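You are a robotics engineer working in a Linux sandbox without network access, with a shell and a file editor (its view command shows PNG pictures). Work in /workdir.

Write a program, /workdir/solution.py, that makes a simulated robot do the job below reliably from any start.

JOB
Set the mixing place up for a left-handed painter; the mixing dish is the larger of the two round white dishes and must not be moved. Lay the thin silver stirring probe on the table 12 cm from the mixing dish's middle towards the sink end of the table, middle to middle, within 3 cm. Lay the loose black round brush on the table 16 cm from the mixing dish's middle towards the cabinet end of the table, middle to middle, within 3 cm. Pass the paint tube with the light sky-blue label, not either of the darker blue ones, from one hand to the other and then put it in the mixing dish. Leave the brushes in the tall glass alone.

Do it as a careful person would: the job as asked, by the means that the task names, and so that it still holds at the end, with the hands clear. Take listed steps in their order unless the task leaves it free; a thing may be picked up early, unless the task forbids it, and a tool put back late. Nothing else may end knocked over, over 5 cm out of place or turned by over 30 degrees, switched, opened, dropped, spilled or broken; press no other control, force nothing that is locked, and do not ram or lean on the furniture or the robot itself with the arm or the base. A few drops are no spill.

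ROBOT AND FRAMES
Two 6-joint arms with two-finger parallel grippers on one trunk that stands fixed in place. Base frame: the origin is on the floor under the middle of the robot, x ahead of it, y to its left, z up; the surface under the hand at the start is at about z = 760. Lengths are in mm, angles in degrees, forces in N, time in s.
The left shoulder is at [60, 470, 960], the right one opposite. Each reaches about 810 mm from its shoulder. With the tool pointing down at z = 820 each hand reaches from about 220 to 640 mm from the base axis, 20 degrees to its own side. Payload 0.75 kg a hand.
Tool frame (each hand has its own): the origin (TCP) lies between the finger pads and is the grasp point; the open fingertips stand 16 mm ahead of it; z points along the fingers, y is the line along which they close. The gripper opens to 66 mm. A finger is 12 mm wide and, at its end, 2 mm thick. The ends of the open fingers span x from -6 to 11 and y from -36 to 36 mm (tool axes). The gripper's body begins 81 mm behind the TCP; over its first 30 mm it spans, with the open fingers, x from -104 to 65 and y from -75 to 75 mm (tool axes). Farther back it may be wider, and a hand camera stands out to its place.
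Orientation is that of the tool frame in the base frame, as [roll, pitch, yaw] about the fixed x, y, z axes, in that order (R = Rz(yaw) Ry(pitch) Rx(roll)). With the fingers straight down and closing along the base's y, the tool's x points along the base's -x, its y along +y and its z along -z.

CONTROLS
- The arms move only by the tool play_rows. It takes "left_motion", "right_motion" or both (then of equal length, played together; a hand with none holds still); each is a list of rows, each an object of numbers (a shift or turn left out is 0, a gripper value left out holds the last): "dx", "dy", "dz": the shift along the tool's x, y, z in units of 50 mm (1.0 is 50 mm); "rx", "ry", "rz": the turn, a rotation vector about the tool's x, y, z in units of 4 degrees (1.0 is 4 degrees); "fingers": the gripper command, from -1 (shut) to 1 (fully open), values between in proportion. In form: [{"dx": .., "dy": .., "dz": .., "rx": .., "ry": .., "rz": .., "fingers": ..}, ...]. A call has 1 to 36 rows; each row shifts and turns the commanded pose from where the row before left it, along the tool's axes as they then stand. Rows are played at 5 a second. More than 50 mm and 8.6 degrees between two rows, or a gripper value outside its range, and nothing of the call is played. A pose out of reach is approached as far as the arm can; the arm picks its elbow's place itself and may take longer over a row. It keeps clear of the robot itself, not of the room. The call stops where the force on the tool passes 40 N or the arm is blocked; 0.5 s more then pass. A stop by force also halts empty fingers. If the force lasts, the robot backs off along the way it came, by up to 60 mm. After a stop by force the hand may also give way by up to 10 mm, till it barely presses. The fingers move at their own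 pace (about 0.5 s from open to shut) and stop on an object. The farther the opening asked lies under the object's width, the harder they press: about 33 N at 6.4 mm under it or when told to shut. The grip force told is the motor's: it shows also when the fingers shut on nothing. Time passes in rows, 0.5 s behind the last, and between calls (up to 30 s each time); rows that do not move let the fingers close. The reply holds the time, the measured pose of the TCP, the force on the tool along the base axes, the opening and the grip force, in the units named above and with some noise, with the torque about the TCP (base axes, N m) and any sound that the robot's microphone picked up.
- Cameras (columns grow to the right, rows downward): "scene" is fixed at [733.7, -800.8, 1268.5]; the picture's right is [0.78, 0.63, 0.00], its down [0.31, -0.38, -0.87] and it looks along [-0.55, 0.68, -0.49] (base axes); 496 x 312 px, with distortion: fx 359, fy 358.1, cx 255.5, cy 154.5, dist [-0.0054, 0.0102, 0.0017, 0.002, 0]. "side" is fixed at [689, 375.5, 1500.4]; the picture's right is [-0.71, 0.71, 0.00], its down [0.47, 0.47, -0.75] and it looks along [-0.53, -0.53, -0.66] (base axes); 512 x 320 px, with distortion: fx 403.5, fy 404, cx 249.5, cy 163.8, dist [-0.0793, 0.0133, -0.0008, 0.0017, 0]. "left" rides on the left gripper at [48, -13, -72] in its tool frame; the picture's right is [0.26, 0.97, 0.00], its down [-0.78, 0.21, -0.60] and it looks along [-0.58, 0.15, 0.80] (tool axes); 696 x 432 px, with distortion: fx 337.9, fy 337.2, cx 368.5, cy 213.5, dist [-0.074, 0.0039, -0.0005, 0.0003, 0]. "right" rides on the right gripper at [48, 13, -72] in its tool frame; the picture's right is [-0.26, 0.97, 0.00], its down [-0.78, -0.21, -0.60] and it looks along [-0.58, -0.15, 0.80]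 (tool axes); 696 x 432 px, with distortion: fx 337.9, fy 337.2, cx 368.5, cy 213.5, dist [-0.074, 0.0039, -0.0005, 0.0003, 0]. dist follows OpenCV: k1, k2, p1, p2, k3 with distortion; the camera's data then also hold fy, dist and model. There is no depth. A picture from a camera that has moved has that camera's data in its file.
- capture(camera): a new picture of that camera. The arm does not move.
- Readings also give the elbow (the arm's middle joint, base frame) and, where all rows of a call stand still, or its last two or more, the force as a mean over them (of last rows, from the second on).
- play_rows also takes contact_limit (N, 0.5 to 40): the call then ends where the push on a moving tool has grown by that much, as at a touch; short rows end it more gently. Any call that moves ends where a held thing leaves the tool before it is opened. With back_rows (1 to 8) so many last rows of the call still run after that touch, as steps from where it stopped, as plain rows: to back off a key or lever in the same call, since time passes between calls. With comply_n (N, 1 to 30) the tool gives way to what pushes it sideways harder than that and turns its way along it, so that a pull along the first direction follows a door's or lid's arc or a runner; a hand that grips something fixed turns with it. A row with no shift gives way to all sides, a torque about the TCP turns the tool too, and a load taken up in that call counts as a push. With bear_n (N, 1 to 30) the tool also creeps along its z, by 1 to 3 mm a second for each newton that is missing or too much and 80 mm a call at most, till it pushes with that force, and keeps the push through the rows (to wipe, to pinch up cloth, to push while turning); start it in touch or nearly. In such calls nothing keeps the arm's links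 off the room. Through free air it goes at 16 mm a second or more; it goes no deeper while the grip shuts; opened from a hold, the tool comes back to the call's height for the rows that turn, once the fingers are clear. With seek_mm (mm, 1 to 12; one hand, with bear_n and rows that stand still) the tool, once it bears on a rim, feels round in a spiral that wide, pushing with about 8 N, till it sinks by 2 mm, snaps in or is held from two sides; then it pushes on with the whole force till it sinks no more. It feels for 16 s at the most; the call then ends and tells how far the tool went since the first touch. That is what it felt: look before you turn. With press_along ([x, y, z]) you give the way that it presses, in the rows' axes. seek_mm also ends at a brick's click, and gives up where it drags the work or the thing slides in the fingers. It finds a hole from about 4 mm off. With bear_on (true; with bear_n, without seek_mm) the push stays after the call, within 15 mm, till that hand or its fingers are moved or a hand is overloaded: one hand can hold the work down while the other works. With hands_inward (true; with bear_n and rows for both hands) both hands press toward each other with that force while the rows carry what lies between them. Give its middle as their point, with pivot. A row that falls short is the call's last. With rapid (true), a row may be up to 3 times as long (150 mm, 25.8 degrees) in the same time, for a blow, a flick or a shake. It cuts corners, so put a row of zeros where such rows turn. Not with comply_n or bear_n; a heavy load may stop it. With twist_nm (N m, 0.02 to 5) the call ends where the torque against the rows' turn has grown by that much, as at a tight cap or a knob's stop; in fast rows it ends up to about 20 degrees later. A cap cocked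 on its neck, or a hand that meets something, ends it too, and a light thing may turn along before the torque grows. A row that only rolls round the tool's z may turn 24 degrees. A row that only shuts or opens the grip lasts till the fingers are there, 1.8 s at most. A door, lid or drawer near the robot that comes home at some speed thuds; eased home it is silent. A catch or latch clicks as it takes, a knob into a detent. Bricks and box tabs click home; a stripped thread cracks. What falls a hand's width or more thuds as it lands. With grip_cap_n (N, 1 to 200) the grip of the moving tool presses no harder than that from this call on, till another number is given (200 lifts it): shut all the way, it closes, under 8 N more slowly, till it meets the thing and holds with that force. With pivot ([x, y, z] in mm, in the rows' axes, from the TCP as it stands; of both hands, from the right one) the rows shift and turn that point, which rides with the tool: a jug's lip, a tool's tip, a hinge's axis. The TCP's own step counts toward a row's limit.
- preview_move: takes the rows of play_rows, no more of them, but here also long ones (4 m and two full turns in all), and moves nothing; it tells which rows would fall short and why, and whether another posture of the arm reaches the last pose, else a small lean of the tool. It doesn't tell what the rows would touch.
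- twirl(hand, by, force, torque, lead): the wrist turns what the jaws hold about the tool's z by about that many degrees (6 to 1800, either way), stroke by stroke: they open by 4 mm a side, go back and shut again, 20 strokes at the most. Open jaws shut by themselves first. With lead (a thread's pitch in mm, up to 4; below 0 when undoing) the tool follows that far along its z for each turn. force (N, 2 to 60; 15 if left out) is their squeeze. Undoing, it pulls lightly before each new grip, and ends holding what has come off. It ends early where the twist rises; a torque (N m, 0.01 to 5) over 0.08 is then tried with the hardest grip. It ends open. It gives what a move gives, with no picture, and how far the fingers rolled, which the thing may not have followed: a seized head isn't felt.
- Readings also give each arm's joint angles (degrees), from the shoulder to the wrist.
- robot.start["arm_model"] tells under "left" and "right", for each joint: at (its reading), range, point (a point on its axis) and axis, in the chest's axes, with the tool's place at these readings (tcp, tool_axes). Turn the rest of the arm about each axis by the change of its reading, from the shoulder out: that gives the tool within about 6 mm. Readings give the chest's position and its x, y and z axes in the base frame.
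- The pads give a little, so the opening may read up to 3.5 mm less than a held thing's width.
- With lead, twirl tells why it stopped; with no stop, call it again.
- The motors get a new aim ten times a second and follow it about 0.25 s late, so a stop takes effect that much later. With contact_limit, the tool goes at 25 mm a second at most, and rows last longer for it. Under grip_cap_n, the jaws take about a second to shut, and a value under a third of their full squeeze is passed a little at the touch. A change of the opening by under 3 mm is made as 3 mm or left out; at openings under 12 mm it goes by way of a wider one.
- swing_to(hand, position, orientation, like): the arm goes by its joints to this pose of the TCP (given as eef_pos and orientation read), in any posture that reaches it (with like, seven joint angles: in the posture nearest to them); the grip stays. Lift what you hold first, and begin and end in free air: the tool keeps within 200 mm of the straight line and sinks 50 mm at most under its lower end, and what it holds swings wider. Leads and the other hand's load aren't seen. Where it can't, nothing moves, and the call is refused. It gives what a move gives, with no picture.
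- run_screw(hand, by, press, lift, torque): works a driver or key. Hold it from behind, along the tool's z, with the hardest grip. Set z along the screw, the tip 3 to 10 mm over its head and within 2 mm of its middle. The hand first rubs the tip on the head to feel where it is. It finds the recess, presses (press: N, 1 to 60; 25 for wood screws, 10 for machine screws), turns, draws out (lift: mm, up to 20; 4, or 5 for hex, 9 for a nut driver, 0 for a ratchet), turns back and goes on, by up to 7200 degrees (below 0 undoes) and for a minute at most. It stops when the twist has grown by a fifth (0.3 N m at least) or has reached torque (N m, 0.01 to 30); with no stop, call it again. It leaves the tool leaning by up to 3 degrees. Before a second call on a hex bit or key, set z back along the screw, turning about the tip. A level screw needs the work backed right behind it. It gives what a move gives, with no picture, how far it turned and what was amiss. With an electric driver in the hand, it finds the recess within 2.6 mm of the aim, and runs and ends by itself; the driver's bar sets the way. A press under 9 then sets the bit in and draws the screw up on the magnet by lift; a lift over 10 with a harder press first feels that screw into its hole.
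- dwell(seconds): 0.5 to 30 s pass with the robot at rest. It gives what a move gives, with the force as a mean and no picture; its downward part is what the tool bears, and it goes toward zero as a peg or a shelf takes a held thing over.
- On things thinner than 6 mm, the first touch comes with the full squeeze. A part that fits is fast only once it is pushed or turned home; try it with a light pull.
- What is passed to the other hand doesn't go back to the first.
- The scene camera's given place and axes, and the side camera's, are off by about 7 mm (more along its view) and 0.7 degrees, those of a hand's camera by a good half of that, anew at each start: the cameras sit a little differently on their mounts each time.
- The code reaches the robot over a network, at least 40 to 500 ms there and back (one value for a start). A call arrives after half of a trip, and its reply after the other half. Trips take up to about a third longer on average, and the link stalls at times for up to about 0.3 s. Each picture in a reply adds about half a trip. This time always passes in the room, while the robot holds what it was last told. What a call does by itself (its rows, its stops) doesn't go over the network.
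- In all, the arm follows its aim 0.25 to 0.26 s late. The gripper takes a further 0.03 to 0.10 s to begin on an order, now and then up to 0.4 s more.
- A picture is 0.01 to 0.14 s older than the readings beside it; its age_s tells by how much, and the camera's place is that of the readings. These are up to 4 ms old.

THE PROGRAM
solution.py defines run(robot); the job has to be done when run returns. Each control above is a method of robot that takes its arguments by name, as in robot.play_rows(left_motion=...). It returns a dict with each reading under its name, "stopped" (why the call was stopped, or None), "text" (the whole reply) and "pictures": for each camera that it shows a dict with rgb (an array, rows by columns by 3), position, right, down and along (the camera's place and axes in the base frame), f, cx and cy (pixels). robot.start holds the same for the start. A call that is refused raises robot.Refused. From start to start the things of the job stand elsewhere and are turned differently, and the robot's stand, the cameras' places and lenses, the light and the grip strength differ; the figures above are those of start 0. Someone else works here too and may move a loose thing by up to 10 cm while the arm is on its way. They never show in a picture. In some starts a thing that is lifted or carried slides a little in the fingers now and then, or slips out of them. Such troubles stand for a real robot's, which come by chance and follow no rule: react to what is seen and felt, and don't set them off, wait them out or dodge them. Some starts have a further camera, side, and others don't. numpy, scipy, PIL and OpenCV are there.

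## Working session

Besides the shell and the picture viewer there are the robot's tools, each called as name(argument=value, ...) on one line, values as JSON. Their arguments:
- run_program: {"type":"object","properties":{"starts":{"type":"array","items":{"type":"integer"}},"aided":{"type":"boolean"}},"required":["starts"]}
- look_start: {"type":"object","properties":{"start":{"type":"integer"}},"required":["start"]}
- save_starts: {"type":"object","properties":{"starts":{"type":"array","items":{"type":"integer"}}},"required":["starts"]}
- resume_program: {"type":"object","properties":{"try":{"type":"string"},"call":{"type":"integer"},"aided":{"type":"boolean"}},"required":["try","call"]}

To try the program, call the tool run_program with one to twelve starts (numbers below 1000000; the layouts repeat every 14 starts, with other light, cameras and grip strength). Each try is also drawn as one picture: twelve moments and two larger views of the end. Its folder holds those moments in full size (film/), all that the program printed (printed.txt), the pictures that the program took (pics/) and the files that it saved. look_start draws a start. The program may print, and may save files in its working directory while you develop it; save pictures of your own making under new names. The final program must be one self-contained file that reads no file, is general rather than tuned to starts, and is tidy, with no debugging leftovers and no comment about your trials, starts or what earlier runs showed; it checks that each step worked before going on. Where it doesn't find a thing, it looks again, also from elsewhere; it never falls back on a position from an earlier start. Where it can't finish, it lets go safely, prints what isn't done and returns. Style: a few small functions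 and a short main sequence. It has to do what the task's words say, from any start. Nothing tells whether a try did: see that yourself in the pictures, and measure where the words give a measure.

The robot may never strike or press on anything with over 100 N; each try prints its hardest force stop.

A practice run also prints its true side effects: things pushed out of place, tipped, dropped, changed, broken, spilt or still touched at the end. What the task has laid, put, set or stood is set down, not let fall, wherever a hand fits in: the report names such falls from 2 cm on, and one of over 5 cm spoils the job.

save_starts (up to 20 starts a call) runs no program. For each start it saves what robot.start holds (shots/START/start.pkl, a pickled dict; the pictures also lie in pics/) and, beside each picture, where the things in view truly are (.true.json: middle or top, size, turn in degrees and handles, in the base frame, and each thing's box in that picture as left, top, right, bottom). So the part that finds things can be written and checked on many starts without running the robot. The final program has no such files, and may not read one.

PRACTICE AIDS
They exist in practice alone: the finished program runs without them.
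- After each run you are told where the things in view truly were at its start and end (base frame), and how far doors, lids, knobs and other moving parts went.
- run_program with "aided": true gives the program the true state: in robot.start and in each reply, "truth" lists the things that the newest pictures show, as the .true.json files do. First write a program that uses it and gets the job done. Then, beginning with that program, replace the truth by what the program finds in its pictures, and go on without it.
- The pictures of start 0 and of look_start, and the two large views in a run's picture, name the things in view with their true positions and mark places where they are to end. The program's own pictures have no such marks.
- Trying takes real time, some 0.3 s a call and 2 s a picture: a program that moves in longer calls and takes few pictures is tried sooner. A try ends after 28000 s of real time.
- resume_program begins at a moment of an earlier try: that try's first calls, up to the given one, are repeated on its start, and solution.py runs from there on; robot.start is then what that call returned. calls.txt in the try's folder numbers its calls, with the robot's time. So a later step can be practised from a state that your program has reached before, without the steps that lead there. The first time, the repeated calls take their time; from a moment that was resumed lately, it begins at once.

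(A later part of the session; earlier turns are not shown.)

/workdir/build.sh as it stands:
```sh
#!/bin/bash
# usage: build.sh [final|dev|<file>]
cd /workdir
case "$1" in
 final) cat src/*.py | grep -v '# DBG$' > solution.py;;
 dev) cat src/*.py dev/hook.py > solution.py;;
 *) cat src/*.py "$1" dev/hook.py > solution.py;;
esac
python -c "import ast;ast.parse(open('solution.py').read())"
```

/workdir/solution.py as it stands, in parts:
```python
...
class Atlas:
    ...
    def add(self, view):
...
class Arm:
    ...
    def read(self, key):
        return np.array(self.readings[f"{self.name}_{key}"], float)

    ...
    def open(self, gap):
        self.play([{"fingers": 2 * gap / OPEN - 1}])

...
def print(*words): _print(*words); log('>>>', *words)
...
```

```bash
cd /workdir && grep -v "approach\|eased\|lift\|^gap" runs/023_start336/log.txt | cut -c1-170 | tail -32; echo; grep -B3 -A5 "^stopped" runs/023_start334/log.txt runs/023_start337/log.txt -h | cut -c1-170
```

```text
close [-0.9 -0.7] 0.15 0.27 0.79
carry right [310.  60.] -15 7 20.73
dish left [317.2 -40.6] 1.13 1.0
locate stirring probe [316.3  64.7] -14.93 0.28 1.0
  find (array([315.9,  64.8]), 165) [(0.11, 1.0), (0.28, 1.0), (0.32, 1.0), (0.12, 0.9), (0.43, 0.85), (0.48, 0.73)]
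== rod stirring probe [ -3.6 -14.5]
locate round brush [ 322.9 -483.7] -1.02 0.14 1.0
== rod round brush [   3.4 -282.9]
pick right round brush (5, 0, 0, 0) 0.0
close [ 1.  -0.2] 0.41 0.1 0.69
carry right [ 319.5 -200.7] 15 0 1.99
dish left [320.1 -39.4] 0.08 1.0
locate stirring probe [315.9  65.1] 165.0 0.13 1.0
== rod stirring probe [ -4.2 -15.5]
locate round brush [ 318.5 -202.2] 14.55 0.14 1.0
== rod round brush [-1.6 -2.9]
locate sky-blue tube [ 474.  -303.9] -12.5 0.11 1.0
pick right sky-blue tube (-15, 0, 0, 0) 0.0
close [ 1.7 -0.9] -0.16 0.18 0.99
meeting 450 -50 0 12 25 (-15, 0, 0, 0)
held [451.2 -47.5 926.2] [-0.   0.2  1. ]
carry left [320.1 -39.4] -242.94 0 0.0
dish right [319.4 -42.5] 0.18 1.0
locate stirring probe [315.5  65.2] 165.09 0.13 1.0
== rod stirring probe [ -3.9 -12.4]
locate round brush [ 318.1 -201.9] 14.73 0.15 1.0
== rod round brush [-1.3  0.6]
locate mixing dish [319.8 -40.9] 162.9 0.07 1.0
== tube sky 178.8
goes [2, 1, 1]
>>> The mixing place is set up.
>>> cpu 44 pics 37 calls 124 t 224.2

carry left [418.4 171.1] 0 0 0.0
gap left 4.7
dish right [418.6  48.2] 0.16 1.0
stopped left stopped in row 1 (left hand): the held thing left the tool; the commanded pose is now the measured one [412.4 174.  807.8]
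>>> stirring probe: the left hand was stopped: stopped in row 1 (left hand): the held thing left the tool; the commanded pose is now the measured one
locate stirring probe [415.1 160.6] 6.79 1.0 1.0
  find (array([416.9, 195. ]), -1) [(0.17, 1.0), (0.3, 1.0), (0.44, 0.86), (0.5, 0.74), (0.39, 1.0), (0.18, 0.91)]
== rod stirring probe [-1.7 26.8]
pick left stirring probe (-10, 0, 0, 0) 0.0
--
   lift [ 4.6  1.1 11.1]
gap right 21.7
meeting 290 -50 0 12 25 (-15, 180, 0, 0)
stopped right stopped in row 16 (right hand): the held thing left the tool; the commanded pose is now the measured one [294.  -60.3 912.5]
>>> sky-blue tube: the right hand was stopped: stopped in row 16 (right hand): the held thing left the tool; the commanded pose is now the measured one
locate stirring probe [431.   67.5] -0.45 0.08 1.0
== rod stirring probe [1.8 2.2]
locate round brush [ 429.  -217.7] 0.0 0.17 1.0
== rod round brush [-0.2 -2.9]
```

View /workdir/runs/023_start336/film.png

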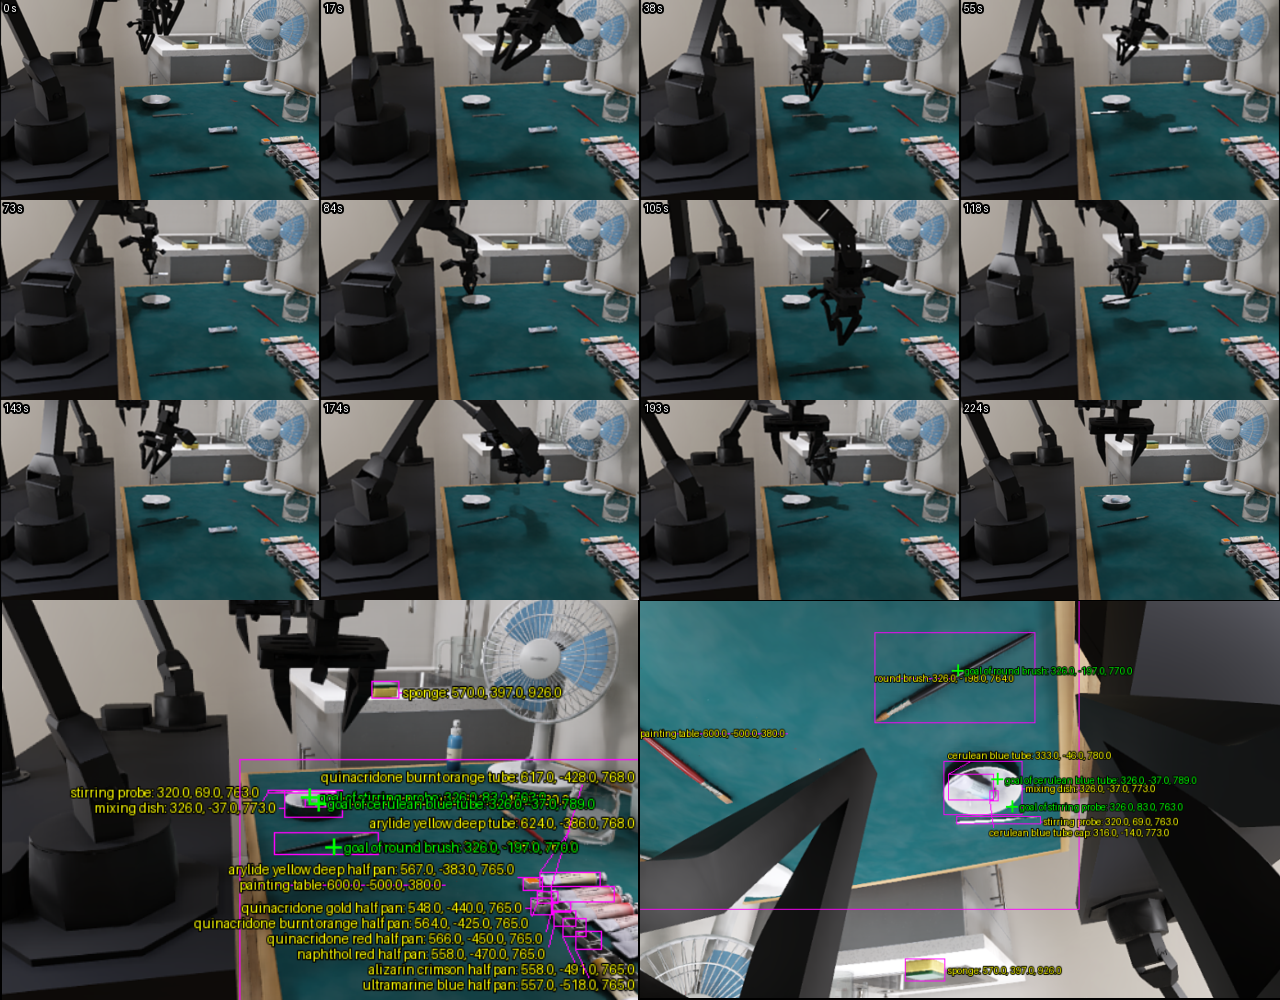

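```bash
cd /workdir && ./build.sh final && python - <<'E'
import ast,re,collections
s=open('solution.py').read(); t=ast.parse(s)
words=collections.Counter(re.findall(r'[A-Za-z_]\w*',s))
defs=set()
for n in ast.walk(t):
    if isinstance(n,(ast.FunctionDef,ast.ClassDef)): defs.add(n.name)
    elif isinstance(n,ast.alias): defs.add(n.asname or n.name)
    elif isinstance(n,(ast.Name,)) and isinstance(n.ctx,ast.Store): defs.add(n.id)
    elif isinstance(n,ast.Attribute) and isinstance(n.ctx,ast.Store): defs.add(n.attr)
print('once',[d for d in defs if words[d]==1])
for f in ast.walk(t):
    if isinstance(f,ast.FunctionDef):
        st={n.id for n in ast.walk(f) if isinstance(n,ast.Name) and isinstance(n.ctx,ast.Store)}|{a.arg for a in f.args.args}
        ld={n.id for n in ast.walk(f) if isinstance(n,ast.Name) and isinstance(n.ctx,ast.Load)}
        if st-ld-{'_','self'}: print(f.name,st-ld-{'_','self'})
print('longest funcs',sorted([(f.end_lineno-f.lineno+1,f.name) for f in ast.walk(t) if isinstance(f,ast.FunctionDef)])[-6:])
print('long lines',[(i+1,len(l)) for i,l in enumerate(s.split('\n')) if len(l)>124])
E
grep -n "DBG\|log(\|open(\"\|pickle\|truth\|print(" solution.py; grep -n "  # [a-zA-Z]" solution.py | cut -c1-170; wc -l solution.py; tail -50 solution.py
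```

```text
once []
tube_is_in_dish {'tube'}
longest funcs [(21, 'pick'), (22, 'adjust'), (22, 'meeting'), (23, 'locate'), (23, 'survey'), (26, 'hand_over')]
long lines [(486, 129), (488, 129), (489, 138), (682, 127), (747, 128), (839, 127)]
734:    def footprint(self, thing):
750:            fresh[grow(self.footprint(thing), int(4 + (thing.z - TABLE) / 2.5))] = np.eye(5)[MAT]
758:                taken |= grow(self.footprint(thing), 3 * (thing is DISH))
1120:            print(f"{thing.name}: {trouble}")
1134:        print(f"The hands are not clear: {trouble}")
1143:    print("Not seen in place: " + ", ".join(undone) if undone else "The mixing place is set up.")
18:TIP = 16.0                                   # fingertips ahead of the TCP
20:FINGERTIP = np.array([3.5, 0.0, TIP])        # the middle of the fingers' ends, in the tool's axes
23:SINKWARD = np.array([0.0, 1.0])              # the sink is on the robot's left, the cabinet on its right
112:MAT_COLOUR = np.array([41.0, 100.0, 104.0], np.float32)     # every picture is balanced to show the mat like this
233:        self.prior, self.front = np.zeros((0, 0)), WORKPLACE[0, 0]      # front: the x at which the mat begins
343:BORDER = 25.0           # bare wood between the table's edge and the mat
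356:    clipped = ramp(raw[..., 2], 228, 242) * ramp(raw[..., 2] - raw[..., 0], 25, 45)     # overexposed, sky blue turns cyan
376:    # In front of the mat, glare makes the bare wood and the floor look white.
491:GOALS = {PROBE: 120, BRUSH: -160}       # from the dish's middle towards the sink
583:            # The shoulder sticks longest; if the wrist moved with it, it would sweep the fingers sideways.
630:        self.latest = []            # the views in which a thing was last found
631:        self.receiver = None        # the arm that the tube has been passed to
632:        self.set_down = set()       # things whose last carry ended with a hand setting them down
771:CARRY = 70.0            # height of the fingertips on the way; clears the dish even when the arm sags
994:OVER = turn([180, 0, 0])                    # the second hand takes the tube from its other side
1143 solution.py
        meet = meeting(cell, arm, arm.load)
        if not meet:
            return deliver(cell, relay_plan(cell, arm))
        hand_over(cell, arm, meet)
    deliver(cell, dish_plan(cell, cell.receiver, cell.receiver.load))


# ---------------------------------------------------------------- the job

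STEPS = [(PROBE, rod_is_laid, move_rod), (BRUSH, rod_is_laid, move_rod), (TUBE, tube_is_in_dish, move_tube)]
GOES = 10


def advance(cell, goes):
    """Have a go at the first step that is not seen to hold; false if there is none left."""
    for thing, is_done, move in STEPS:
        if goes[thing] >= GOES:
            continue
        try:
            empty_hands(cell)
            if DISH not in cell.places:
                cell.locate(DISH)
            if is_done(cell, thing):
                continue
            move(cell, thing)
        except (Trouble, cell.robot.Refused) as trouble:
            print(f"{thing.name}: {trouble}")
            if isinstance(trouble, Lost):
                goes[thing] = GOES
        goes[thing] += 1
        return True
    return False


def withdraw(cell):
    try:
        empty_hands(cell)
        for arm in cell.arms:
            cell.stand_by(arm)
    except (Trouble, cell.robot.Refused) as trouble:
        print(f"The hands are not clear: {trouble}")


def run(robot):
    cell, goes = Cell(robot), Counter()
    while advance(cell, goes):
        pass
    withdraw(cell)
    undone = [thing.name for thing in goes if goes[thing] >= GOES]
    print("Not seen in place: " + ", ".join(undone) if undone else "The mixing place is set up.")
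```

```bash
cd /workdir; wc -l solution.py; python3 -m py_compile solution.py && echo ok; grep -n -E "DBG|truth|open\(|pickle|np\.load|imread" solution.py | head; awk 'length>120' solution.py | wc -l
```

```text
1143 solution.py
ok
603:    def open(self, gap):
890:    arm.open(thing.opening)
893:    arm.open(0)
933:    arm.open(min(arm.gap() + 12, OPEN))
937:    arm.open(OPEN)
1061:        taker.open(0)
1066:        leaving.open(OPEN)
12
```

```bash
cd /workdir; sed -n 1,420p solution.py
```

```text
"""Set the mixing place up for a left-handed painter.

The mottled mat serves as a calibration target: every hand picture is registered on it, which gives
the true pose of the hand. Things are found in top-down warps of those pictures.
Lengths are in mm, angles in degrees, and all poses are true poses in the base frame.
"""
from collections import Counter, namedtuple
from functools import lru_cache, partial
from itertools import chain, product

import cv2
import numpy as np
from scipy import fft
from scipy.optimize import least_squares, minimize
from scipy.spatial.transform import Rotation

TABLE = 760.0
TIP = 16.0                                   # fingertips ahead of the TCP
OPEN = 66.0
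FINGERTIP = np.array([3.5, 0.0, TIP])        # the middle of the fingers' ends, in the tool's axes
WORKPLACE = np.array([[205.0, -720.0], [640.0, 280.0]])
UP = np.array([0.0, 0.0, 1.0])
SINKWARD = np.array([0.0, 1.0])              # the sink is on the robot's left, the cabinet on its right


class Trouble(Exception):
    """A step did not work."""


class Lost(Trouble):
    """A thing is nowhere to be seen."""


# ---------------------------------------------------------------- geometry

def turn(vector):
    return Rotation.from_rotvec(vector, degrees=True).as_matrix()


def turn_of(matrix):
    return Rotation.from_matrix(matrix).as_rotvec(degrees=True)


def heading(angle):
    return np.array([np.cos(np.radians(angle)), np.sin(np.radians(angle))])


def bearing(vector):
    return np.degrees(np.arctan2(vector[1], vector[0]))


def wrap(angle):
    return (angle + 180) % 360 - 180


def attitude(yaw=0.0, tilt=0.0, spin=0.0):
    """Tool axes: fingers down, raised by tilt towards the heading yaw, then spun about themselves."""
    return turn([0, 0, yaw]) @ turn([0, -tilt, 0]) @ np.diag([-1.0, 1.0, -1.0]) @ turn([0, 0, spin])


class Chain:
    """Kinematics of one arm."""

    JOINTS = [0, 1, 3, 4, 5, 6]

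    def __init__(self, model, chest):
        self.zero, self.limits, points, axes = (
            np.array(model[key], float)[self.JOINTS] for key in ("at", "range", "point", "axis"))
        self.points = points + chest
        self.axes = axes / np.linalg.norm(axes, axis=1, keepdims=True)
        self.tcp = np.array(model["tcp"]) + chest
        self.tool = Rotation.from_matrix(np.transpose(model["tool_axes"])).as_matrix()
        self.shoulder = self.points[1]
        self.hand_length = np.linalg.norm(self.tcp - self.points[4])

    def forward(self, joints):
        """Position, axes and Jacobian (mm and degrees per degree) of the tool."""
        rot, shift, axes, points = np.eye(3), np.zeros(3), [], []
        for axis, point, step in zip(self.axes, self.points, turn(self.axes * (joints - self.zero)[:, None])):
            axes.append(rot @ axis)
            points.append(rot @ point + shift)
            shift, rot = shift + rot @ (point - step @ point), rot @ step
        tcp = rot @ self.tcp + shift
        return tcp, rot @ self.tool, np.vstack([np.radians(np.cross(axes, tcp - points)).T, np.transpose(axes)])

    def stretch(self, position, axes):
        """Distance from the shoulder to the wrist."""
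        return np.linalg.norm(position - self.hand_length * axes[:, 2] - self.shoulder)

    def inverse(self, position, axes):
        """Joint angles for a pose, with the elbow up and the wrist bent downwards, or None."""
        if self.stretch(position, axes) > 600:
            return None
        azimuth = bearing(position - self.hand_length * axes[:, 2] - self.shoulder)
        joints = np.array([azimuth * self.axes[0, 2], 10.0, 90.0, 0.0, 80.0, 0.0])
        start, first, _ = self.forward(joints)
        swing = np.cross(first[:, 2], axes[:, 2])
        swing *= np.degrees(np.arccos(np.clip(first[:, 2] @ axes[:, 2], -1, 1))) / (np.linalg.norm(swing) + 1e-9)
        spin = turn_of((turn(swing) @ first).T @ axes)
        for part in np.minimum(np.arange(1, 13) / 8, 1):
            now, now_axes, jacobian = self.forward(joints)
            aim = turn(swing * part) @ first @ turn(spin * part)
            miss = np.r_[start + part * (position - start) - now, turn_of(aim @ now_axes.T)]
            joints = joints + np.linalg.lstsq(jacobian, miss, rcond=None)[0]
        joints[5] = wrap(joints[5])
        within = np.all((joints > self.limits[:, 0] + 4) & (joints < self.limits[:, 1] - 4))
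        return joints if within and np.abs(miss).max() < 0.5 else None


# ---------------------------------------------------------------- pictures

MAT_COLOUR = np.array([41.0, 100.0, 104.0], np.float32)     # every picture is balanced to show the mat like this


def saturation(rgb):
    """How teal each pixel is; shadows leave this unchanged."""
    level = (rgb[..., 1] + rgb[..., 2]) / 2
    return (level - rgb[..., 0]) / (level + 2)


def grow(mask, radius):
    disc = cv2.getStructuringElement(cv2.MORPH_ELLIPSE, (2 * radius + 1, 2 * radius + 1))
    return cv2.dilate(mask.astype(np.uint8), disc) > 0


def smooth(image, sigma, weight=None):
    if weight is None:
        return cv2.GaussianBlur(image.astype(np.float32), (0, 0), sigma)
    return smooth(image * weight, sigma) / (smooth(weight, sigma) + 1e-6)


def plane(corner, shape, step, z):
    """Points of a level grid: rows run along x, columns along y."""
    rows, columns = np.indices(shape, np.float32)
    return np.dstack([corner[0] + step * rows, corner[1] + step * columns, np.full(shape, z, np.float32)])


def camera_axes(picture):
    return Rotation.from_matrix(np.transpose([picture["right"], picture["down"], picture["along"]])).as_matrix()


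@lru_cache(maxsize=12)
def balanced(view):
    rgb = smooth(view.picture["rgb"], 0.7)
    likely = (saturation(rgb) > 0.4) & (rgb[..., 1] > 35)
    return rgb * MAT_COLOUR / np.median(rgb[likely], axis=0) if likely.mean() > 0.03 else rgb


def tealness(view):
    """1 on the mat, 0 on grey things."""
    return saturation(smooth(balanced(view), 1.0)) / saturation(MAT_COLOUR)


class View:
    """A hand picture with the error of the hand's pose as read (shift of the TCP and turn about it)."""

    def __init__(self, arm, picture):
        self.arm, self.picture, self.joints = arm, picture, arm.joints()
        self.jacobian, self.given = arm.chain.forward(self.joints)[2], camera_axes(picture)
        self.tool = self.given @ arm.camera_axes.T
        self.tcp = picture["position"] - self.tool @ arm.camera_place
        self.error, self.texture, self.fingers = np.zeros(6), None, None
        if arm.gap() < OPEN - 3:
            self.fingers = grow(~grow((tealness(self) > 0.5) | (balanced(self)[..., 1] > 80), 3), 6)

    def camera(self):
        rot = turn(self.error[3:])
        lever = self.picture["position"] + self.tool @ self.arm.mount - self.tcp
        return self.tcp + self.error[:3] + rot @ lever, rot @ self.given

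    def lens(self, points):
        """Pixels of points given in the camera's axes."""
        picture = self.picture
        k1, k2, p1, p2 = picture["dist"][:4]
        x, y = np.moveaxis(points[..., :2] / np.maximum(points[..., 2:], 1e-3), -1, 0)
        x, y = np.clip(x, -1.6, 1.6), np.clip(y, -1.6, 1.6)
        r2 = x * x + y * y
        gain = 1 + k1 * r2 + k2 * r2 * r2
        u = (x * gain + 2 * p1 * x * y + p2 * (r2 + 2 * x * x)) * picture["f"] + picture["cx"]
        v = (y * gain + 2 * p2 * x * y + p1 * (r2 + 2 * y * y)) * picture["fy"] + picture["cy"]
        return np.stack([u, v], -1).astype(np.float32)

    def pixels(self, points):
        place, axes = self.camera()
        return self.lens((points - place) @ axes)

    def warp(self, points, *images):
        """Sample images at a grid of points; the first result marks the points that are well seen."""
        place, _ = self.camera()
        pixels = self.pixels(points)
        fingers = self.arm.fingers if self.fingers is None else self.fingers
        seen = cv2.remap((~fingers).astype(np.float32), pixels, None, cv2.INTER_LINEAR) > 0.99
        seen &= np.linalg.norm(points - place, axis=-1) < 2.4 * (place[2] - points[..., 2])
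        return [seen] + [cv2.remap(image, pixels, None, cv2.INTER_LINEAR) for image in images]


def calibrate_fingers(arm, views):
    """Find the open fingers in the pictures, and from their tips the camera's place on the hand."""
    scenery = np.percentile([np.maximum(tealness(v), (balanced(v)[..., 1] - 50) / 80) for v in views], 70, axis=0)
    _, bright = cv2.threshold(np.uint8(255 * np.clip(scenery, 0, 1)), 0, 1, cv2.THRESH_OTSU)
    _, labels, stats, middles = cv2.connectedComponentsWithStats(np.uint8(grow(~grow(bright, 1), 1)))
    largest = sorted(1 + np.argsort(stats[1:, cv2.CC_STAT_AREA])[-2:], key=lambda label: middles[label, 0])
    corners = np.array([[8.7, -OPEN / 2, TIP - 1], [8.7, OPEN / 2, TIP - 1]])
    project = lambda shift: views[0].lens((corners - shift - arm.camera_place) @ arm.camera_axes)
    tips = []
    for side, label, (u, v) in zip((-1, 1), largest, project(np.zeros(3))):
        rows, columns = np.nonzero(labels == label)
        pointing = -side * columns * (0.6 if side == arm.side else 1.0) - rows
        pointing[np.hypot(columns - u, rows - v) > 120] = -np.inf
        best = pointing >= pointing.max() - 1.5
        tips.append([columns[best].mean(), rows[best].mean()])
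    fit = least_squares(lambda shift: np.r_[(project(shift) - tips).ravel(), shift / 8], np.full(3, 0.5), diff_step=0.05)
    arm.mount, arm.fingers = fit.x, grow(np.isin(labels, largest), 4)
    return np.abs(fit.fun).max() < 6 and np.abs(fit.x).max() < 25


# ---------------------------------------------------------------- true poses, from the mat's mottling

Texture = namedtuple("Texture", "image mat error camera")


class Atlas:
    """All hand pictures, registered on each other, and what they tell about the arms' errors."""

    STEP = 2.0
    GRID = plane((160, -860), (360, 640), STEP, TABLE)
    JOINT_SPREAD = np.array([0.9, 0.4, 0.4, 3.0, 1.8, 1.8])
    SMOOTH_SPREAD = np.array([1.5, 1.5, 1.5, 0.25, 0.25, 0.25])
    LOOSE_SPREAD = np.array([0.7, 0.7, 0.7, 0.12, 0.12, 0.12])

    def __init__(self):
        self.views, self.links, self.weights = [], {}, np.zeros(0)
        self.prior, self.front = np.zeros((0, 0)), WORKPLACE[0, 0]      # front: the x at which the mat begins

    def covariance(self, arm, joints, jacobian):
        """Of the pose error at a posture with that of every view: joint offsets plus a smooth rest."""
        blocks = [np.zeros((6, 0))]
        for view in self.views:
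            near = np.exp(-0.5 * np.sum(((joints - view.joints) / [40, 30, 40, 60, 50, 120]) ** 2))
            block = jacobian * self.JOINT_SPREAD ** 2 @ view.jacobian.T + np.diag(near * self.SMOOTH_SPREAD ** 2)
            blocks.append(block * (view.arm is arm))
        return np.hstack(blocks)

    def error(self, arm, joints):
        return self.covariance(arm, joints, arm.chain.forward(joints)[2]) @ self.weights

    def mottling(self, view):
        """The mat's texture seen from above, where it is visible, and the camera pose that was assumed."""
        if view.texture is None or np.abs((view.error - view.texture.error) / self.SMOOTH_SPREAD).max() > 1.2:
            teal, (_, green, blue) = tealness(view), cv2.split(balanced(view))
            tint = smooth(blue / (green + 1), 1.5) - MAT_COLOUR[2] / MAT_COLOUR[1]
            other = (teal < 0.68) | (green < 22) | (np.abs(tint) > 0.15)
            seen, teal, mat = view.warp(self.GRID, teal, (~grow(other, 4)).astype(np.float32))
            mat = (seen & (mat > 0.99)).astype(np.float32)
            image = np.clip(smooth(teal, 1, mat) - smooth(teal, 5, mat), -0.06, 0.06) * mat
            view.texture = Texture(image, mat, view.error, view.camera())
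        return view.texture

    def match(self, first, second, reach, half=13):
        """Pairs of points where patches of two textures agree with one homography."""
        cover = np.minimum(*(cv2.blur(texture.mat, (2 * half + 1,) * 2) for texture in (first, second)))
        padded = np.pad(second.image, reach)
        pairs = []
        for i, j in np.argwhere(cover[half:-half:half, half:-half:half] > 0.7) * half:
            size = 2 * half + 1
            fit = cv2.matchTemplate(padded[i:i + size + 2 * reach, j:j + size + 2 * reach],
                                    first.image[i:i + size, j:j + size], cv2.TM_CCOEFF_NORMED)
            _, peak, _, (column, row) = cv2.minMaxLoc(fit)
            if peak > 0.55 and 0 < min(row, column) and max(row, column) < 2 * reach:
                low, high = fit[[row - 1, row], [column, column - 1]], fit[[row + 1, row], [column, column + 1]]
                shift = np.array([row, column]) - reach + (low - high) / (2 * (low + high - 2 * peak) - 1e-9)
                point = self.GRID[i + half, j + half]
                pairs.append([point, point + np.r_[shift * self.STEP, 0]])
        if len(pairs) < 7:
            return None
        pairs = np.array(pairs)
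        _, agree = cv2.findHomography(pairs[:, 0, :2].copy(), pairs[:, 1, :2].copy(), cv2.RANSAC, 2.0)
        return pairs[agree[:, 0] > 0] if agree is not None and agree.sum() >= 7 else None

    def link(self, index, reach):
        """Match one view with the earlier ones that share the most mat with it."""
        mine = self.mottling(self.views[index])
        shared = [np.vdot(mine.mat, other.texture.mat) for other in self.views[:index]]
        for other in np.argsort(shared)[::-1][:4]:
            theirs = self.mottling(self.views[other])
            pairs = self.match(mine, theirs, reach)
            self.links.pop((index, other), None)
            if pairs is not None:
                self.links[index, other] = [(pairs[:, k] - place) @ axes
                                            for k, (place, axes) in enumerate((mine.camera, theirs.camera))]

    @staticmethod
    def landing(view, camera, rays):
        """Where rays meet the table, and the derivatives of that and of the camera's height by the error."""
        place, axes = camera
        rays = rays @ axes.T
        points = place + rays * (TABLE - place[2]) / rays[:, 2:]
        levers = np.vstack([points, place]) - view.tcp - view.error[:3]
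        spins = np.radians(np.cross(np.eye(3), levers[:, None])).transpose(0, 2, 1)
        motion = np.concatenate([np.broadcast_to(np.eye(3), spins.shape), spins], axis=2)
        slope = motion[:-1, :2] - (rays[:, :2] / rays[:, 2:])[:, :, None] * motion[:-1, 2:]
        return points[:, :2].ravel(), slope.reshape(-1, 6), motion[-1, 2]

    def adjust(self):
        """Gauss-Newton steps on the errors of all views."""
        stiffness = np.linalg.inv(self.prior)
        errors = np.concatenate([view.error for view in self.views])
        for tolerance in (50, 10, 3, 2):
            normal, gradient = stiffness.copy(), stiffness @ errors
            cameras = [view.camera() for view in self.views]
            for pair, rays in self.links.items():
                (a, slope_a, rise_a), (b, slope_b, rise_b) = (
                    self.landing(self.views[k], cameras[k], ray) for k, ray in zip(pair, rays))
                height = sum(cameras[k][0][2] - TABLE for k in pair)
                noise = height / 600
                miss = (a - b) / noise
                slope = np.hstack([slope_a, -slope_b]) / noise - np.outer(miss, np.r_[rise_a, rise_b]) / height
                trusted = slope.T / (1 + (miss / tolerance) ** 2)
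                cells = np.concatenate([np.arange(6) + 6 * k for k in pair])
                normal[np.ix_(cells, cells)] += trusted @ slope
                gradient[cells] += trusted @ miss
            errors = errors - np.linalg.solve(normal, gradient)
            for view, error in zip(self.views, errors.reshape(-1, 6)):
                view.error = error
        self.weights = stiffness @ errors

    def add(self, view):
        view.error = self.error(view.arm, view.joints)
        known = sum(self.views[index].arm is view.arm for index in {pair[0] for pair in self.links})
        self.views.append(view)
        row = self.covariance(view.arm, view.joints, view.jacobian)
        self.prior = np.block([[self.prior, row[:, :-6].T], [row[:, :-6], row[:, -6:] + np.diag(self.LOOSE_SPREAD ** 2)]])
        for reach in (32, 10, 4) if known < 3 else (10, 4):
            self.link(len(self.views) - 1, reach)
            self.adjust()
        mat = sum(each.texture.mat.sum(axis=1) for each in self.views)
        self.front = self.GRID[np.argmax(mat > mat.max() / 5), 0, 0]


# ---------------------------------------------------------------- finding things

MAT, WOOD, DARK, LIGHT, SKY = range(5)
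BORDER = 25.0           # bare wood between the table's edge and the mat


def ramp(value, low, high):
    return np.clip((value - low) / (high - low), 0, 1)


@lru_cache(maxsize=12)
def colours(view):
    """For each pixel, its shares in the five kinds of colour."""
    red, green, blue = cv2.split(balanced(view) + 1)
    hue = (green - red) / np.maximum(blue - red, 1)
    raw = smooth(view.picture["rgb"], 0.7)
    clipped = ramp(raw[..., 2], 228, 242) * ramp(raw[..., 2] - raw[..., 0], 25, 45)     # overexposed, sky blue turns cyan
    sky = ramp(hue, 0.84, 0.76) * ramp(1 - red / blue, 0.12, 0.24) * ramp(blue, 60, 90)
    sky = ramp(hue, 0.35, 0.5) * np.maximum(sky, clipped)
    teal = saturation(balanced(view))
    nearby = np.clip(cv2.morphologyEx(smooth(teal, 2), cv2.MORPH_CLOSE, np.ones((25, 25))), 0.3, 0.62)
    mat = ramp(teal / nearby, 0.5, 0.8) * ramp(green, 15, 30) * ramp(hue, 0.4, 0.6) * (1 - sky)
    wood = ramp(blue / red, 0.84, 0.72) * ramp(red, 35, 55) * (1 - sky - mat)
    light = ramp(green, 45, 85) * (1 - sky - mat - wood)
    return [mat, wood, 1 - sky - mat - wood - light, light, sky]


def mosaic(views, corner, shape, step, z):
    """The colours on a level grid, each point from the nearest view that shows it; all zero where none does."""
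    grid = plane(corner, shape, step, z)
    result, nearest = np.zeros((*shape, 5), np.float32), np.full(shape, np.inf)
    for view in views:
        seen, *shares = view.warp(grid, *colours(view))
        distance = np.linalg.norm(grid - view.camera()[0], axis=-1)
        better = seen & (distance < nearest)
        result[better], nearest[better] = np.dstack(shares)[better], distance[better]
    # In front of the mat, glare makes the bare wood and the floor look white.
    glare = result[..., LIGHT] * (grid[..., 0] < views[0].arm.atlas.front)
    result[..., WOOD] += glare
    result[..., LIGHT] -= glare
    return result


Place = namedtuple("Place", "middle angle")
Fit = namedtuple("Fit", "place misfit seen")


def spread(place, points):
    """Points given along and across a place, on the table."""
    ahead = heading(place.angle)
    return place.middle + np.asarray(points) @ [ahead, [-ahead[1], ahead[0]]]


class Thing:
    """How a thing looks from above, and where and how widely it is gripped.

    The outline gives half widths along the thing. Each stretch of it has a weight, and tells how badly
    each kind of colour fits there (0 to 1; kinds left out do not fit at all). The grips are places along
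    the thing, each with a cost.
    """

    UNSEEN = 0.25

    def __init__(self, name, height, outline, stretches, tolerance, grips=(), opening=0):
        self.name, self.z, self.tolerance, self.grips, self.opening = name, TABLE + height, tolerance, grips, opening
        self.outline = np.transpose(outline)
        self.half_length, self.half_width = self.outline.max(axis=1)
        self.radius = int(self.half_length) + 12
        along, across = np.indices((2 * self.radius + 1,) * 2) - self.radius
        inside = (np.abs(across) <= self.half_width_at(along)) & (np.abs(along) <= self.half_length)
        parts = [(inside & (along >= low) & (along < high), weight, fits) for low, high, weight, fits in stretches]
        parts.append((grow(inside, 9) & ~grow(inside, 2), 0.75, {MAT: 0, WOOD: 0.15, DARK: 0.5}))
        parts.append(((np.abs(across) <= 2) & (np.abs(along) > self.half_length + 1), 0.25, {MAT: 0, WOOD: 0}))
        self.costs = np.zeros((*inside.shape, 5), np.float32)
        for mask, weight, fits in parts:
            self.costs[mask] += np.array([fits.get(kind, 1) - self.UNSEEN for kind in range(5)]) * weight / mask.sum()
        used = self.costs.any(axis=2)
        self.points, self.point_costs = np.c_[along[used], across[used]], self.costs[used]

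    def half_width_at(self, along):
        return np.interp(along, *self.outline)
```

```bash
cd /workdir; sed -n 420,800p solution.py
```

```text
        return np.interp(along, *self.outline)

    def border(self, place):
        along = np.linspace(-self.half_length, self.half_length, 25)
        across = self.half_width_at(along)
        return spread(place, np.c_[np.r_[along, along[::-1]], np.r_[across, -across[::-1]]])

    def rough_places(self, image, corner, step, count=3):
        """The places where the look fits best, at any angle."""
        size = 2 * int(self.radius / step) + 1
        shape = [cv2.getOptimalDFTSize(side + size) for side in image.shape[:2]]
        spectrum = fft.rfft2(image, shape, axes=(0, 1))
        costs = cv2.GaussianBlur(self.costs, (0, 0), step / 2) * step ** 2
        best, angles = np.zeros(image.shape[:2], np.float32), np.zeros(image.shape[:2])
        for angle in np.arange(0, 360, 360 if self.half_length == self.half_width else 360 / self.half_length):
            transform = cv2.getRotationMatrix2D((self.radius,) * 2, angle + 180, 1 / step)
            kernel = cv2.warpAffine(costs, transform + [0, 0, size // 2 - self.radius], (size, size))
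            cost = fft.irfft2((spectrum * fft.rfft2(kernel, shape, axes=(0, 1))).sum(axis=2), shape)
            cost = cost[size // 2:, size // 2:][:best.shape[0], :best.shape[1]]
            angles[cost < best], best = angle, np.minimum(best, cost)
        places, margin = [], int(self.radius / step)
        best[:margin], best[-margin:], best[:, :margin], best[:, -margin:] = 1, 1, 1, 1
        for _ in range(count):
            cell = np.unravel_index(best.argmin(), best.shape)
            places.append(Place(corner + step * np.array(cell), angles[cell]))
            cv2.circle(best, cell[::-1], int(25 / step), 1.0, -1)
        return places

    def fit(self, views, place, z=None):
        """Refine a place; also gives the misfit (0 to 2) of what is seen of the thing, and the share seen."""
        corner = place.middle - self.radius - 15
        image = mosaic(views, corner, (2 * self.radius + 31,) * 2, 1.0, z or self.z)
        layers = [smooth(image[..., kind], 0.8) for kind in range(5)]

        moved = lambda change: Place(place.middle + change[:2], wrap(place.angle + change[2] * 57 / self.half_length))

        def sample(change):
            cells = spread(moved(change), self.points) - corner
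            return np.hstack([cv2.remap(layer, cells[:, None, ::-1].astype(np.float32), None, cv2.INTER_LINEAR)
                              for layer in layers])

        best = minimize(lambda change: np.vdot(sample(change), self.point_costs), np.zeros(3), method="Nelder-Mead",
                        options={"initial_simplex": np.vstack([np.zeros(3), 3 * np.eye(3)]), "xatol": 0.15, "fatol": 1e-3})
        seen = sample(best.x).sum(axis=1) @ np.ptp(self.point_costs, axis=1) / 2
        return Fit(moved(best.x), best.fun / max(seen, 1e-3) + 2 * self.UNSEEN, seen)

    def find(self, views, low, high, share=0.85, step=2.5):
        """The thing's place within a rectangle of the table, or None."""
        edge = views[0].arm.atlas.front - BORDER
        low, high = np.maximum(low, (edge, WORKPLACE[0, 1])), np.minimum(high, WORKPLACE[1])
        corner = low - self.radius
        image = mosaic(views, corner, tuple(((high + self.radius - corner) / step).astype(int)), step, self.z)
        image[..., MAT] += 1 - image.sum(axis=2)
        fits = [self.fit(views, Place(place.middle, place.angle + flip))
                for place in self.rough_places(image, corner, step) for flip in (0, 180)]
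        fits = [fit for fit in fits if fit.seen > share and fit.misfit < self.tolerance and fit.place.middle[0] > edge]
        return min(fits, key=lambda fit: fit.misfit).place if fits else None


SILVER = {LIGHT: 0, SKY: 0.2, WOOD: 0.6, DARK: 0.7}
DISH = Thing("mixing dish", 25, [(52 * np.cos(angle), 52 * np.sin(angle)) for angle in np.linspace(np.pi, 0, 41)],
             [(-53, 53, 1.0, {LIGHT: 0, SKY: 0})], tolerance=0.4)
PROBE = Thing("stirring probe", 3.5, [(-70, 2.5), (20, 2.5), (30, 1), (70, 0.5)],
              [(-70, 25, 0.8, SILVER), (25, 71, 0.2, SILVER)],
              tolerance=0.32, grips={-10: 0, -22: 0.5, 4: 1, -34: 1.5, -46: 2, -58: 2.5}, opening=30)
BRUSH = Thing("round brush", 4, [(-91, 1.2), (-20, 3.2), (45, 3.5), (80, 3), (91, 1)],
              [(-91, 42, 0.65, {DARK: 0, LIGHT: 0.45, SKY: 0.45}), (44, 72, 0.15, SILVER), (74, 92, 0.2, {WOOD: 0, LIGHT: 0.4})],
              tolerance=0.45, grips={5: 0, 18: 0.5, -10: 1, 30: 1.5, -25: 2, -40: 2.5}, opening=30)
TUBE = Thing("sky-blue tube", 8, [(-40, 14.5), (-36, 14.5), (-25, 12), (0, 10.5), (25, 9.5), (27, 6), (32, 6), (33, 8), (40, 8)],
             [(-40, 0, 0.45, {LIGHT: 0, WOOD: 0.4, SKY: 0.6}), (13, 24, 0.45, {SKY: 0}), (26, 41, 0.1, {LIGHT: 0, WOOD: 0.3, DARK: 0.3})],
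             tolerance=0.5, grips={-15: 0, 17: 10}, opening=46)
GOALS = {PROBE: 120, BRUSH: -160}       # from the dish's middle towards the sink


# ---------------------------------------------------------------- arms

def row(shift, spin=(0, 0, 0)):
    return dict(zip(("dx", "dy", "dz", "rx", "ry", "rz"), map(float, [*np.divide(shift, 50), *np.divide(spin, 4)])))


class Arm:
    """One arm, moved to true poses."""

    def __init__(self, robot, name, atlas, readings):
        self.robot, self.name, self.atlas, self.readings = robot, name, atlas, readings
        self.side = 1 if name == "left" else -1
        self.chain = Chain(robot.start["arm_model"][name], np.array(robot.start["chest position"]))
        picture, (position, axes) = robot.start["pictures"][name], self.read_pose()
        self.camera_place, self.camera_axes = (picture["position"] - position) @ axes, axes.T @ camera_axes(picture)
        self.mount, self.fingers, self.load = np.zeros(3), None, None

    def read(self, key):
        return np.array(self.readings[f"{self.name}_{key}"], float)

    def joints(self):
        return self.read("joint angles")[Chain.JOINTS]

    def read_pose(self):
        return self.read("eef_pos"), Rotation.from_euler("xyz", self.read("orientation"), degrees=True).as_matrix()

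    def pose(self):
        (position, axes), error = self.read_pose(), self.atlas.error(self, self.joints())
        return position + error[:3], turn(error[3:]) @ axes

    def gap(self):
        return float(self.read("finger_gap"))

    def reaches(self, position, axes):
        return self.chain.inverse(position, axes) is not None

    def rows(self, position, axes, step=45.0, swivel=8.0):
        """Rows along a straight line, on which the wrist turns the way that its joints allow."""
        start, first = self.read_pose()
        now, goal = self.joints(), self.chain.inverse(position, axes)
        if goal is None:
            raise Trouble(f"the {self.name} hand cannot reach {np.round(position)}")
        error = self.atlas.error(self, goal)
        position, axes = position - error[:3], turn(-error[3:]) @ axes
        natural = lambda part: self.chain.forward(now + part * (goal - now))[1]
        early, late = turn_of(first @ natural(0).T), turn_of(axes @ natural(1).T)
        count = int(np.linalg.norm(position - start) / step) + 1
        while True:
            path = [turn(early + part * (late - early)) @ natural(part) for part in np.linspace(0, 1, count + 1)]
            turns = np.array([turn_of(a.T @ b) for a, b in zip(path, path[1:])])
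            sharpest = np.linalg.norm(turns, axis=1).max()
            if sharpest <= swivel:
                break
            count = int(count * sharpest / swivel) + 1
        return [row((position - start) @ frame / count, spin) for frame, spin in zip(path, turns)]

    def play(self, rows, **options):
        """Play rows; returns why they were stopped, if they were."""
        for first in range(0, len(rows), 36):
            self.readings.update(self.robot.play_rows(**{f"{self.name}_motion": rows[first:first + 36]}, **options))
            if self.readings["stopped"]:
                return self.readings["stopped"]
        return None

    def may_go(self, position, axes):
        """Whether the robot's own body leaves room for this move."""
        reply = self.robot.preview_move(**{f"{self.name}_motion": self.rows(position, axes, swivel=12)})
        return "every row is in reach" in reply["text"]

    def miss(self, position, axes):
        now, now_axes = self.pose()
        return max(np.linalg.norm(position - now), 2 * np.linalg.norm(turn_of(axes @ now_axes.T)))

    def move(self, position, axes, within=25.0, step=45.0):
        """Go to a pose, and correct for the arm's trailing until it is near enough."""
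        for _ in range(4):
            if self.miss(position, axes) < within:
                return
            stopped = self.play(self.rows(position, axes, step))
            if stopped:
                raise Trouble(f"the {self.name} hand was stopped: {stopped}")
        if self.miss(position, axes) > within + 8:
            raise Trouble(f"the {self.name} hand does not get to {np.round(position)}")

    def rise(self, height):
        """Lift the fingertips straight up to at least this height over the table."""
        position, axes = self.pose()
        clearance = (position + axes @ FINGERTIP)[2] - TABLE
        if clearance < 25:
            # The shoulder sticks longest; if the wrist moved with it, it would sweep the fingers sideways.
            lift = self.chain.forward(self.joints())[2][:, 1]
            self.play([row(*1.8 * np.sign(lift[2]) * lift.reshape(2, 3) @ axes)] * 2)
        if clearance < height:
            self.move(position + (height + 4 - clearance) * UP, axes, within=6, step=25)

    def approach(self, position, axes, near, way=UP, free=28.0):
        """Come onto a pose from one way, slowly and guarded at the end; tells whether it got about that near."""
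        self.move(position + free * way, axes, within=4, step=15)
        left, enough = np.inf, near + 4
        for _ in range(4):
            self.play(self.rows(position, axes, step=5), contact_limit=25)
            before, left = left, (self.pose()[0] - position) @ way
            touching = self.read("ft_force") @ way > 10 and (left < enough or before - left < 1.5)
            if left < near or touching:
                break
        if not self.readings["stopped"]:
            self.play([row(way @ self.pose()[1] * np.clip(left + 2, 0, 7))])
        return left < enough

    def open(self, gap):
        self.play([{"fingers": 2 * gap / OPEN - 1}])

    def snap(self):
        return View(self, self.robot.capture(camera=self.name)["pictures"][self.name])


# ---------------------------------------------------------------- looking

def gaze(arm, point, yaw, tilt, distance):
    """The pose from which the camera sees a point of the table between the open fingers."""
    axes, sight = attitude(yaw, tilt), np.array([-8.0, 0, TIP]) - arm.camera_place
    return np.r_[point, TABLE] - axes @ (arm.camera_place + sight * distance / np.linalg.norm(sight)), axes


class Cell:
    """The two arms, and what they have seen of the table."""

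    SURVEY = {"left": [(300, 110, 960, 0, -15), (280, 0, 930, 0, -5), (290, 60, 960, -45, -10), (300, 160, 960, -60, -15)],
              "right": [(290, -90, 960, 45, -10), (310, -200, 1000, 0, -22), (315, -330, 1000, 0, -27),
                        (315, -460, 1000, 0, -27), (315, -590, 1000, 0, -27)]}
    CORNER, SHAPE, STEP = np.array([100.0, -850.0]), (330, 640), 2.0

    def __init__(self, robot):
        self.robot, self.atlas, readings = robot, Atlas(), dict(robot.start)
        self.left, self.right = self.arms = [Arm(robot, name, self.atlas, readings) for name in ("left", "right")]
        self.places, self.ground = {}, np.zeros((*self.SHAPE, 5), np.float32)
        self.latest = []            # the views in which a thing was last found
        self.receiver = None        # the arm that the tube has been passed to
        self.set_down = set()       # things whose last carry ended with a hand setting them down

    def other(self, arm):
        return self.right if arm is self.left else self.left

    def nearer(self, point):
        return self.left if point[1] > 0 else self.right

    def goal(self, rod):
        return self.places[DISH].middle + GOALS[rod] * SINKWARD

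    def see(self, arm):
        view = arm.snap()
        self.atlas.add(view)
        return view

    def stand_by(self, arm):
        """Take an arm out of the other's way, to where it has the dish in view."""
        dish = self.places[DISH].middle if DISH in self.places else np.array([380.0, 0.0])
        distance = 105 + max(290 - arm.side * dish[1], 260) / 0.77
        arm.rise(80)
        arm.move(*gaze(arm, dish, -90 * arm.side, 18, min(distance, 620)), within=40)

    def survey(self, shift=(0, 0, 0)):
        """Look over the whole work place with both hands."""
        views = []
        for arm in self.arms:
            if self.other(arm).pose()[0][1] * arm.side > -250:
                self.stand_by(self.other(arm))
            arm.rise(80)
            own = []
            for *position, yaw, tilt in self.SURVEY[arm.name]:
                pose = np.add(position, shift), attitude(yaw, tilt)
                if arm.reaches(*pose):
                    arm.move(*pose, within=35)
                    own.append(arm.snap())
            if arm.fingers is None and not calibrate_fingers(arm, own):
                arm.mount = np.zeros(3)
            for view in own:
                self.atlas.add(view)
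            views += own
        for thing in (DISH, PROBE, BRUSH, TUBE):
            place = thing.find(views, *WORKPLACE)
            if place:
                self.places[thing] = place
        self.remember(views)

    def look(self, arm, point, yaw):
        """A picture of a point of the table from close above, along a heading if the arm can do that."""
        outward = bearing(point - arm.chain.shoulder[:2])
        ways = [*product((yaw, outward), (-20, -8, 5, -32), [270]), (outward, 15, 300), (outward, 25, 360), (outward, 30, 450)]
        for pose in (gaze(arm, point, *way) for way in ways):
            if pose[0][0] > 200 and arm.chain.stretch(*pose) < 580 and arm.reaches(*pose):
                arm.rise(80)
                arm.move(*pose)
                break
        return self.see(arm)

    def locate(self, thing):
        """Find a thing anew: where it was, then round about, then anywhere."""
        last, views = self.places.get(thing), []
        if last:
            arm = self.nearer(last.middle)
            self.stand_by(self.other(arm))
            outward = bearing(last.middle - arm.chain.shoulder[:2])
            yaw = outward if thing is DISH else outward + wrap(2 * (last.angle - outward)) / 2
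            for shift in ((0, 0), (0, 90), (0, -90), (-90, 0), (90, 0)):
                views.append(self.look(arm, np.clip(last.middle + shift, *WORKPLACE), yaw))
                place, misfit, seen = thing.fit(views, last)
                if misfit > thing.tolerance / 2 or seen < 0.85:
                    place = thing.find(views, last.middle - 150, last.middle + 150)
                if place:
                    self.places[thing] = place
                    self.remember(views)
                    return place
            del self.places[thing]
        for shift in ((0, 0, 0), (50, 60, -20)):
            self.survey(shift)
            if thing in self.places:
                return self.places[thing]
        raise Lost(f"the {thing.name} is not to be seen")

    def watch_dish(self, arm):
        """Let an arm that stands by make sure that the dish is where it was."""
        last = self.places[DISH]
        self.stand_by(arm)
        views = [self.see(arm)]
        place, misfit, seen = DISH.fit(views, last)
        if misfit > DISH.tolerance or seen < 0.6:
            place = DISH.find(views, last.middle - 150, last.middle + 150, share=0.5) or last
        self.places[DISH] = place
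        self.expect_dish(last)

    def expect_dish(self, place):
        if np.linalg.norm(self.places[DISH].middle - place.middle) > 8:
            raise Trouble("the mixing dish has been moved")

    # ------------------------------------------------------------ free space

    def cells(self, points):
        return np.clip(np.round((points - self.CORNER) / self.STEP).astype(int), 0, np.subtract(self.SHAPE, 1))

    def footprint(self, thing):
        mask = np.zeros(self.SHAPE, np.uint8)
        cv2.fillPoly(mask, [self.cells(thing.border(self.places[thing]))[:, ::-1].astype(np.int32)], 1)
        return mask > 0

    def remember(self, views):
        """Note what lies on the table apart from the things of the job."""
        self.latest = views
        fresh = mosaic(views, self.CORNER, self.SHAPE, self.STEP, TABLE + 4)
        known = self.ground.any(axis=2)
        steep = np.zeros(self.SHAPE, bool)
        for view in views:
            place, _ = view.camera()
            steep |= np.linalg.norm(plane(self.CORNER, self.SHAPE, self.STEP, TABLE) - place, axis=2) < 1.4 * (place[2] - TABLE)
        update = fresh.any(axis=2) & (steep | ~known)
        for thing in self.places:
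            fresh[grow(self.footprint(thing), int(4 + (thing.z - TABLE) / 2.5))] = np.eye(5)[MAT]
        self.ground[update] = fresh[update]

    def room(self, without, free_kinds):
        """A function that gives the least distance from points of the table to anything but one thing."""
        taken = smooth(self.ground[..., free_kinds].sum(axis=2), 1) < 0.4
        for thing in self.places:
            if thing is not without:
                taken |= grow(self.footprint(thing), 3 * (thing is DISH))
        distance = self.STEP * (cv2.distanceTransform((~taken).astype(np.uint8), cv2.DIST_L2, 3)
                                - cv2.distanceTransform(taken.astype(np.uint8), cv2.DIST_L2, 3))
        return lambda points: distance[tuple(self.cells(points).T)].min()


# ---------------------------------------------------------------- picking up and laying down

# A grip: where along the thing, the hand's heading to it, its tilt, and how much deeper than a table allows.
Grip = namedtuple("Grip", "thing offset flip tilt depth", defaults=[0])
Plan = namedtuple("Plan", "cost arm grip place lean height", defaults=[0, 2])

REACH = 585.0
CARRY = 70.0            # height of the fingertips on the way; clears the dish even when the arm sags
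HOVER = 33.0


@lru_cache(maxsize=None)
def gripping(grip, lean):
    """The hand's pose on a thing that lies along x with its middle at the origin."""
    axes, tilt = turn([lean, 0, 0]) @ attitude(grip.flip, grip.tilt), np.radians(grip.tilt)
    depth = grip.depth + (grip.thing.z - TABLE - 6 * abs(np.sin(tilt)) - 0.1 * abs(lean)) / np.cos(tilt)
    return np.array([grip.offset, 0, 0]) + depth * axes[:, 2] - axes @ FINGERTIP, axes


def hand_pose(grip, place, lean=0):
    (position, axes), (cos, sin) = gripping(grip, lean), heading(place.angle)
    rot = np.array([[cos, -sin, 0], [sin, cos, 0], [0, 0, 1]])
    return np.r_[place.middle, grip.thing.z] + rot @ position, rot @ axes


def finger_prints(grip, place, opening):
    return spread(place, [(grip.offset + along, side * across) for along, side, across in
                          product((-10, 0, 10), (-1, 1), (grip.thing.half_width + 2, opening / 2 + 2, opening / 2 + 8))])


def awkwardness(arm, grip, place, lean=0):
    """A cost for stretching the arm and twisting its wrist; infinite out of reach."""
    position, axes = hand_pose(grip, place, lean)
    stretch = arm.chain.stretch(position + 45 * UP, axes)
    twist = abs(wrap(place.angle + grip.flip - bearing(position - arm.chain.shoulder)))
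    if stretch > REACH or twist > 160:
        return np.inf
```

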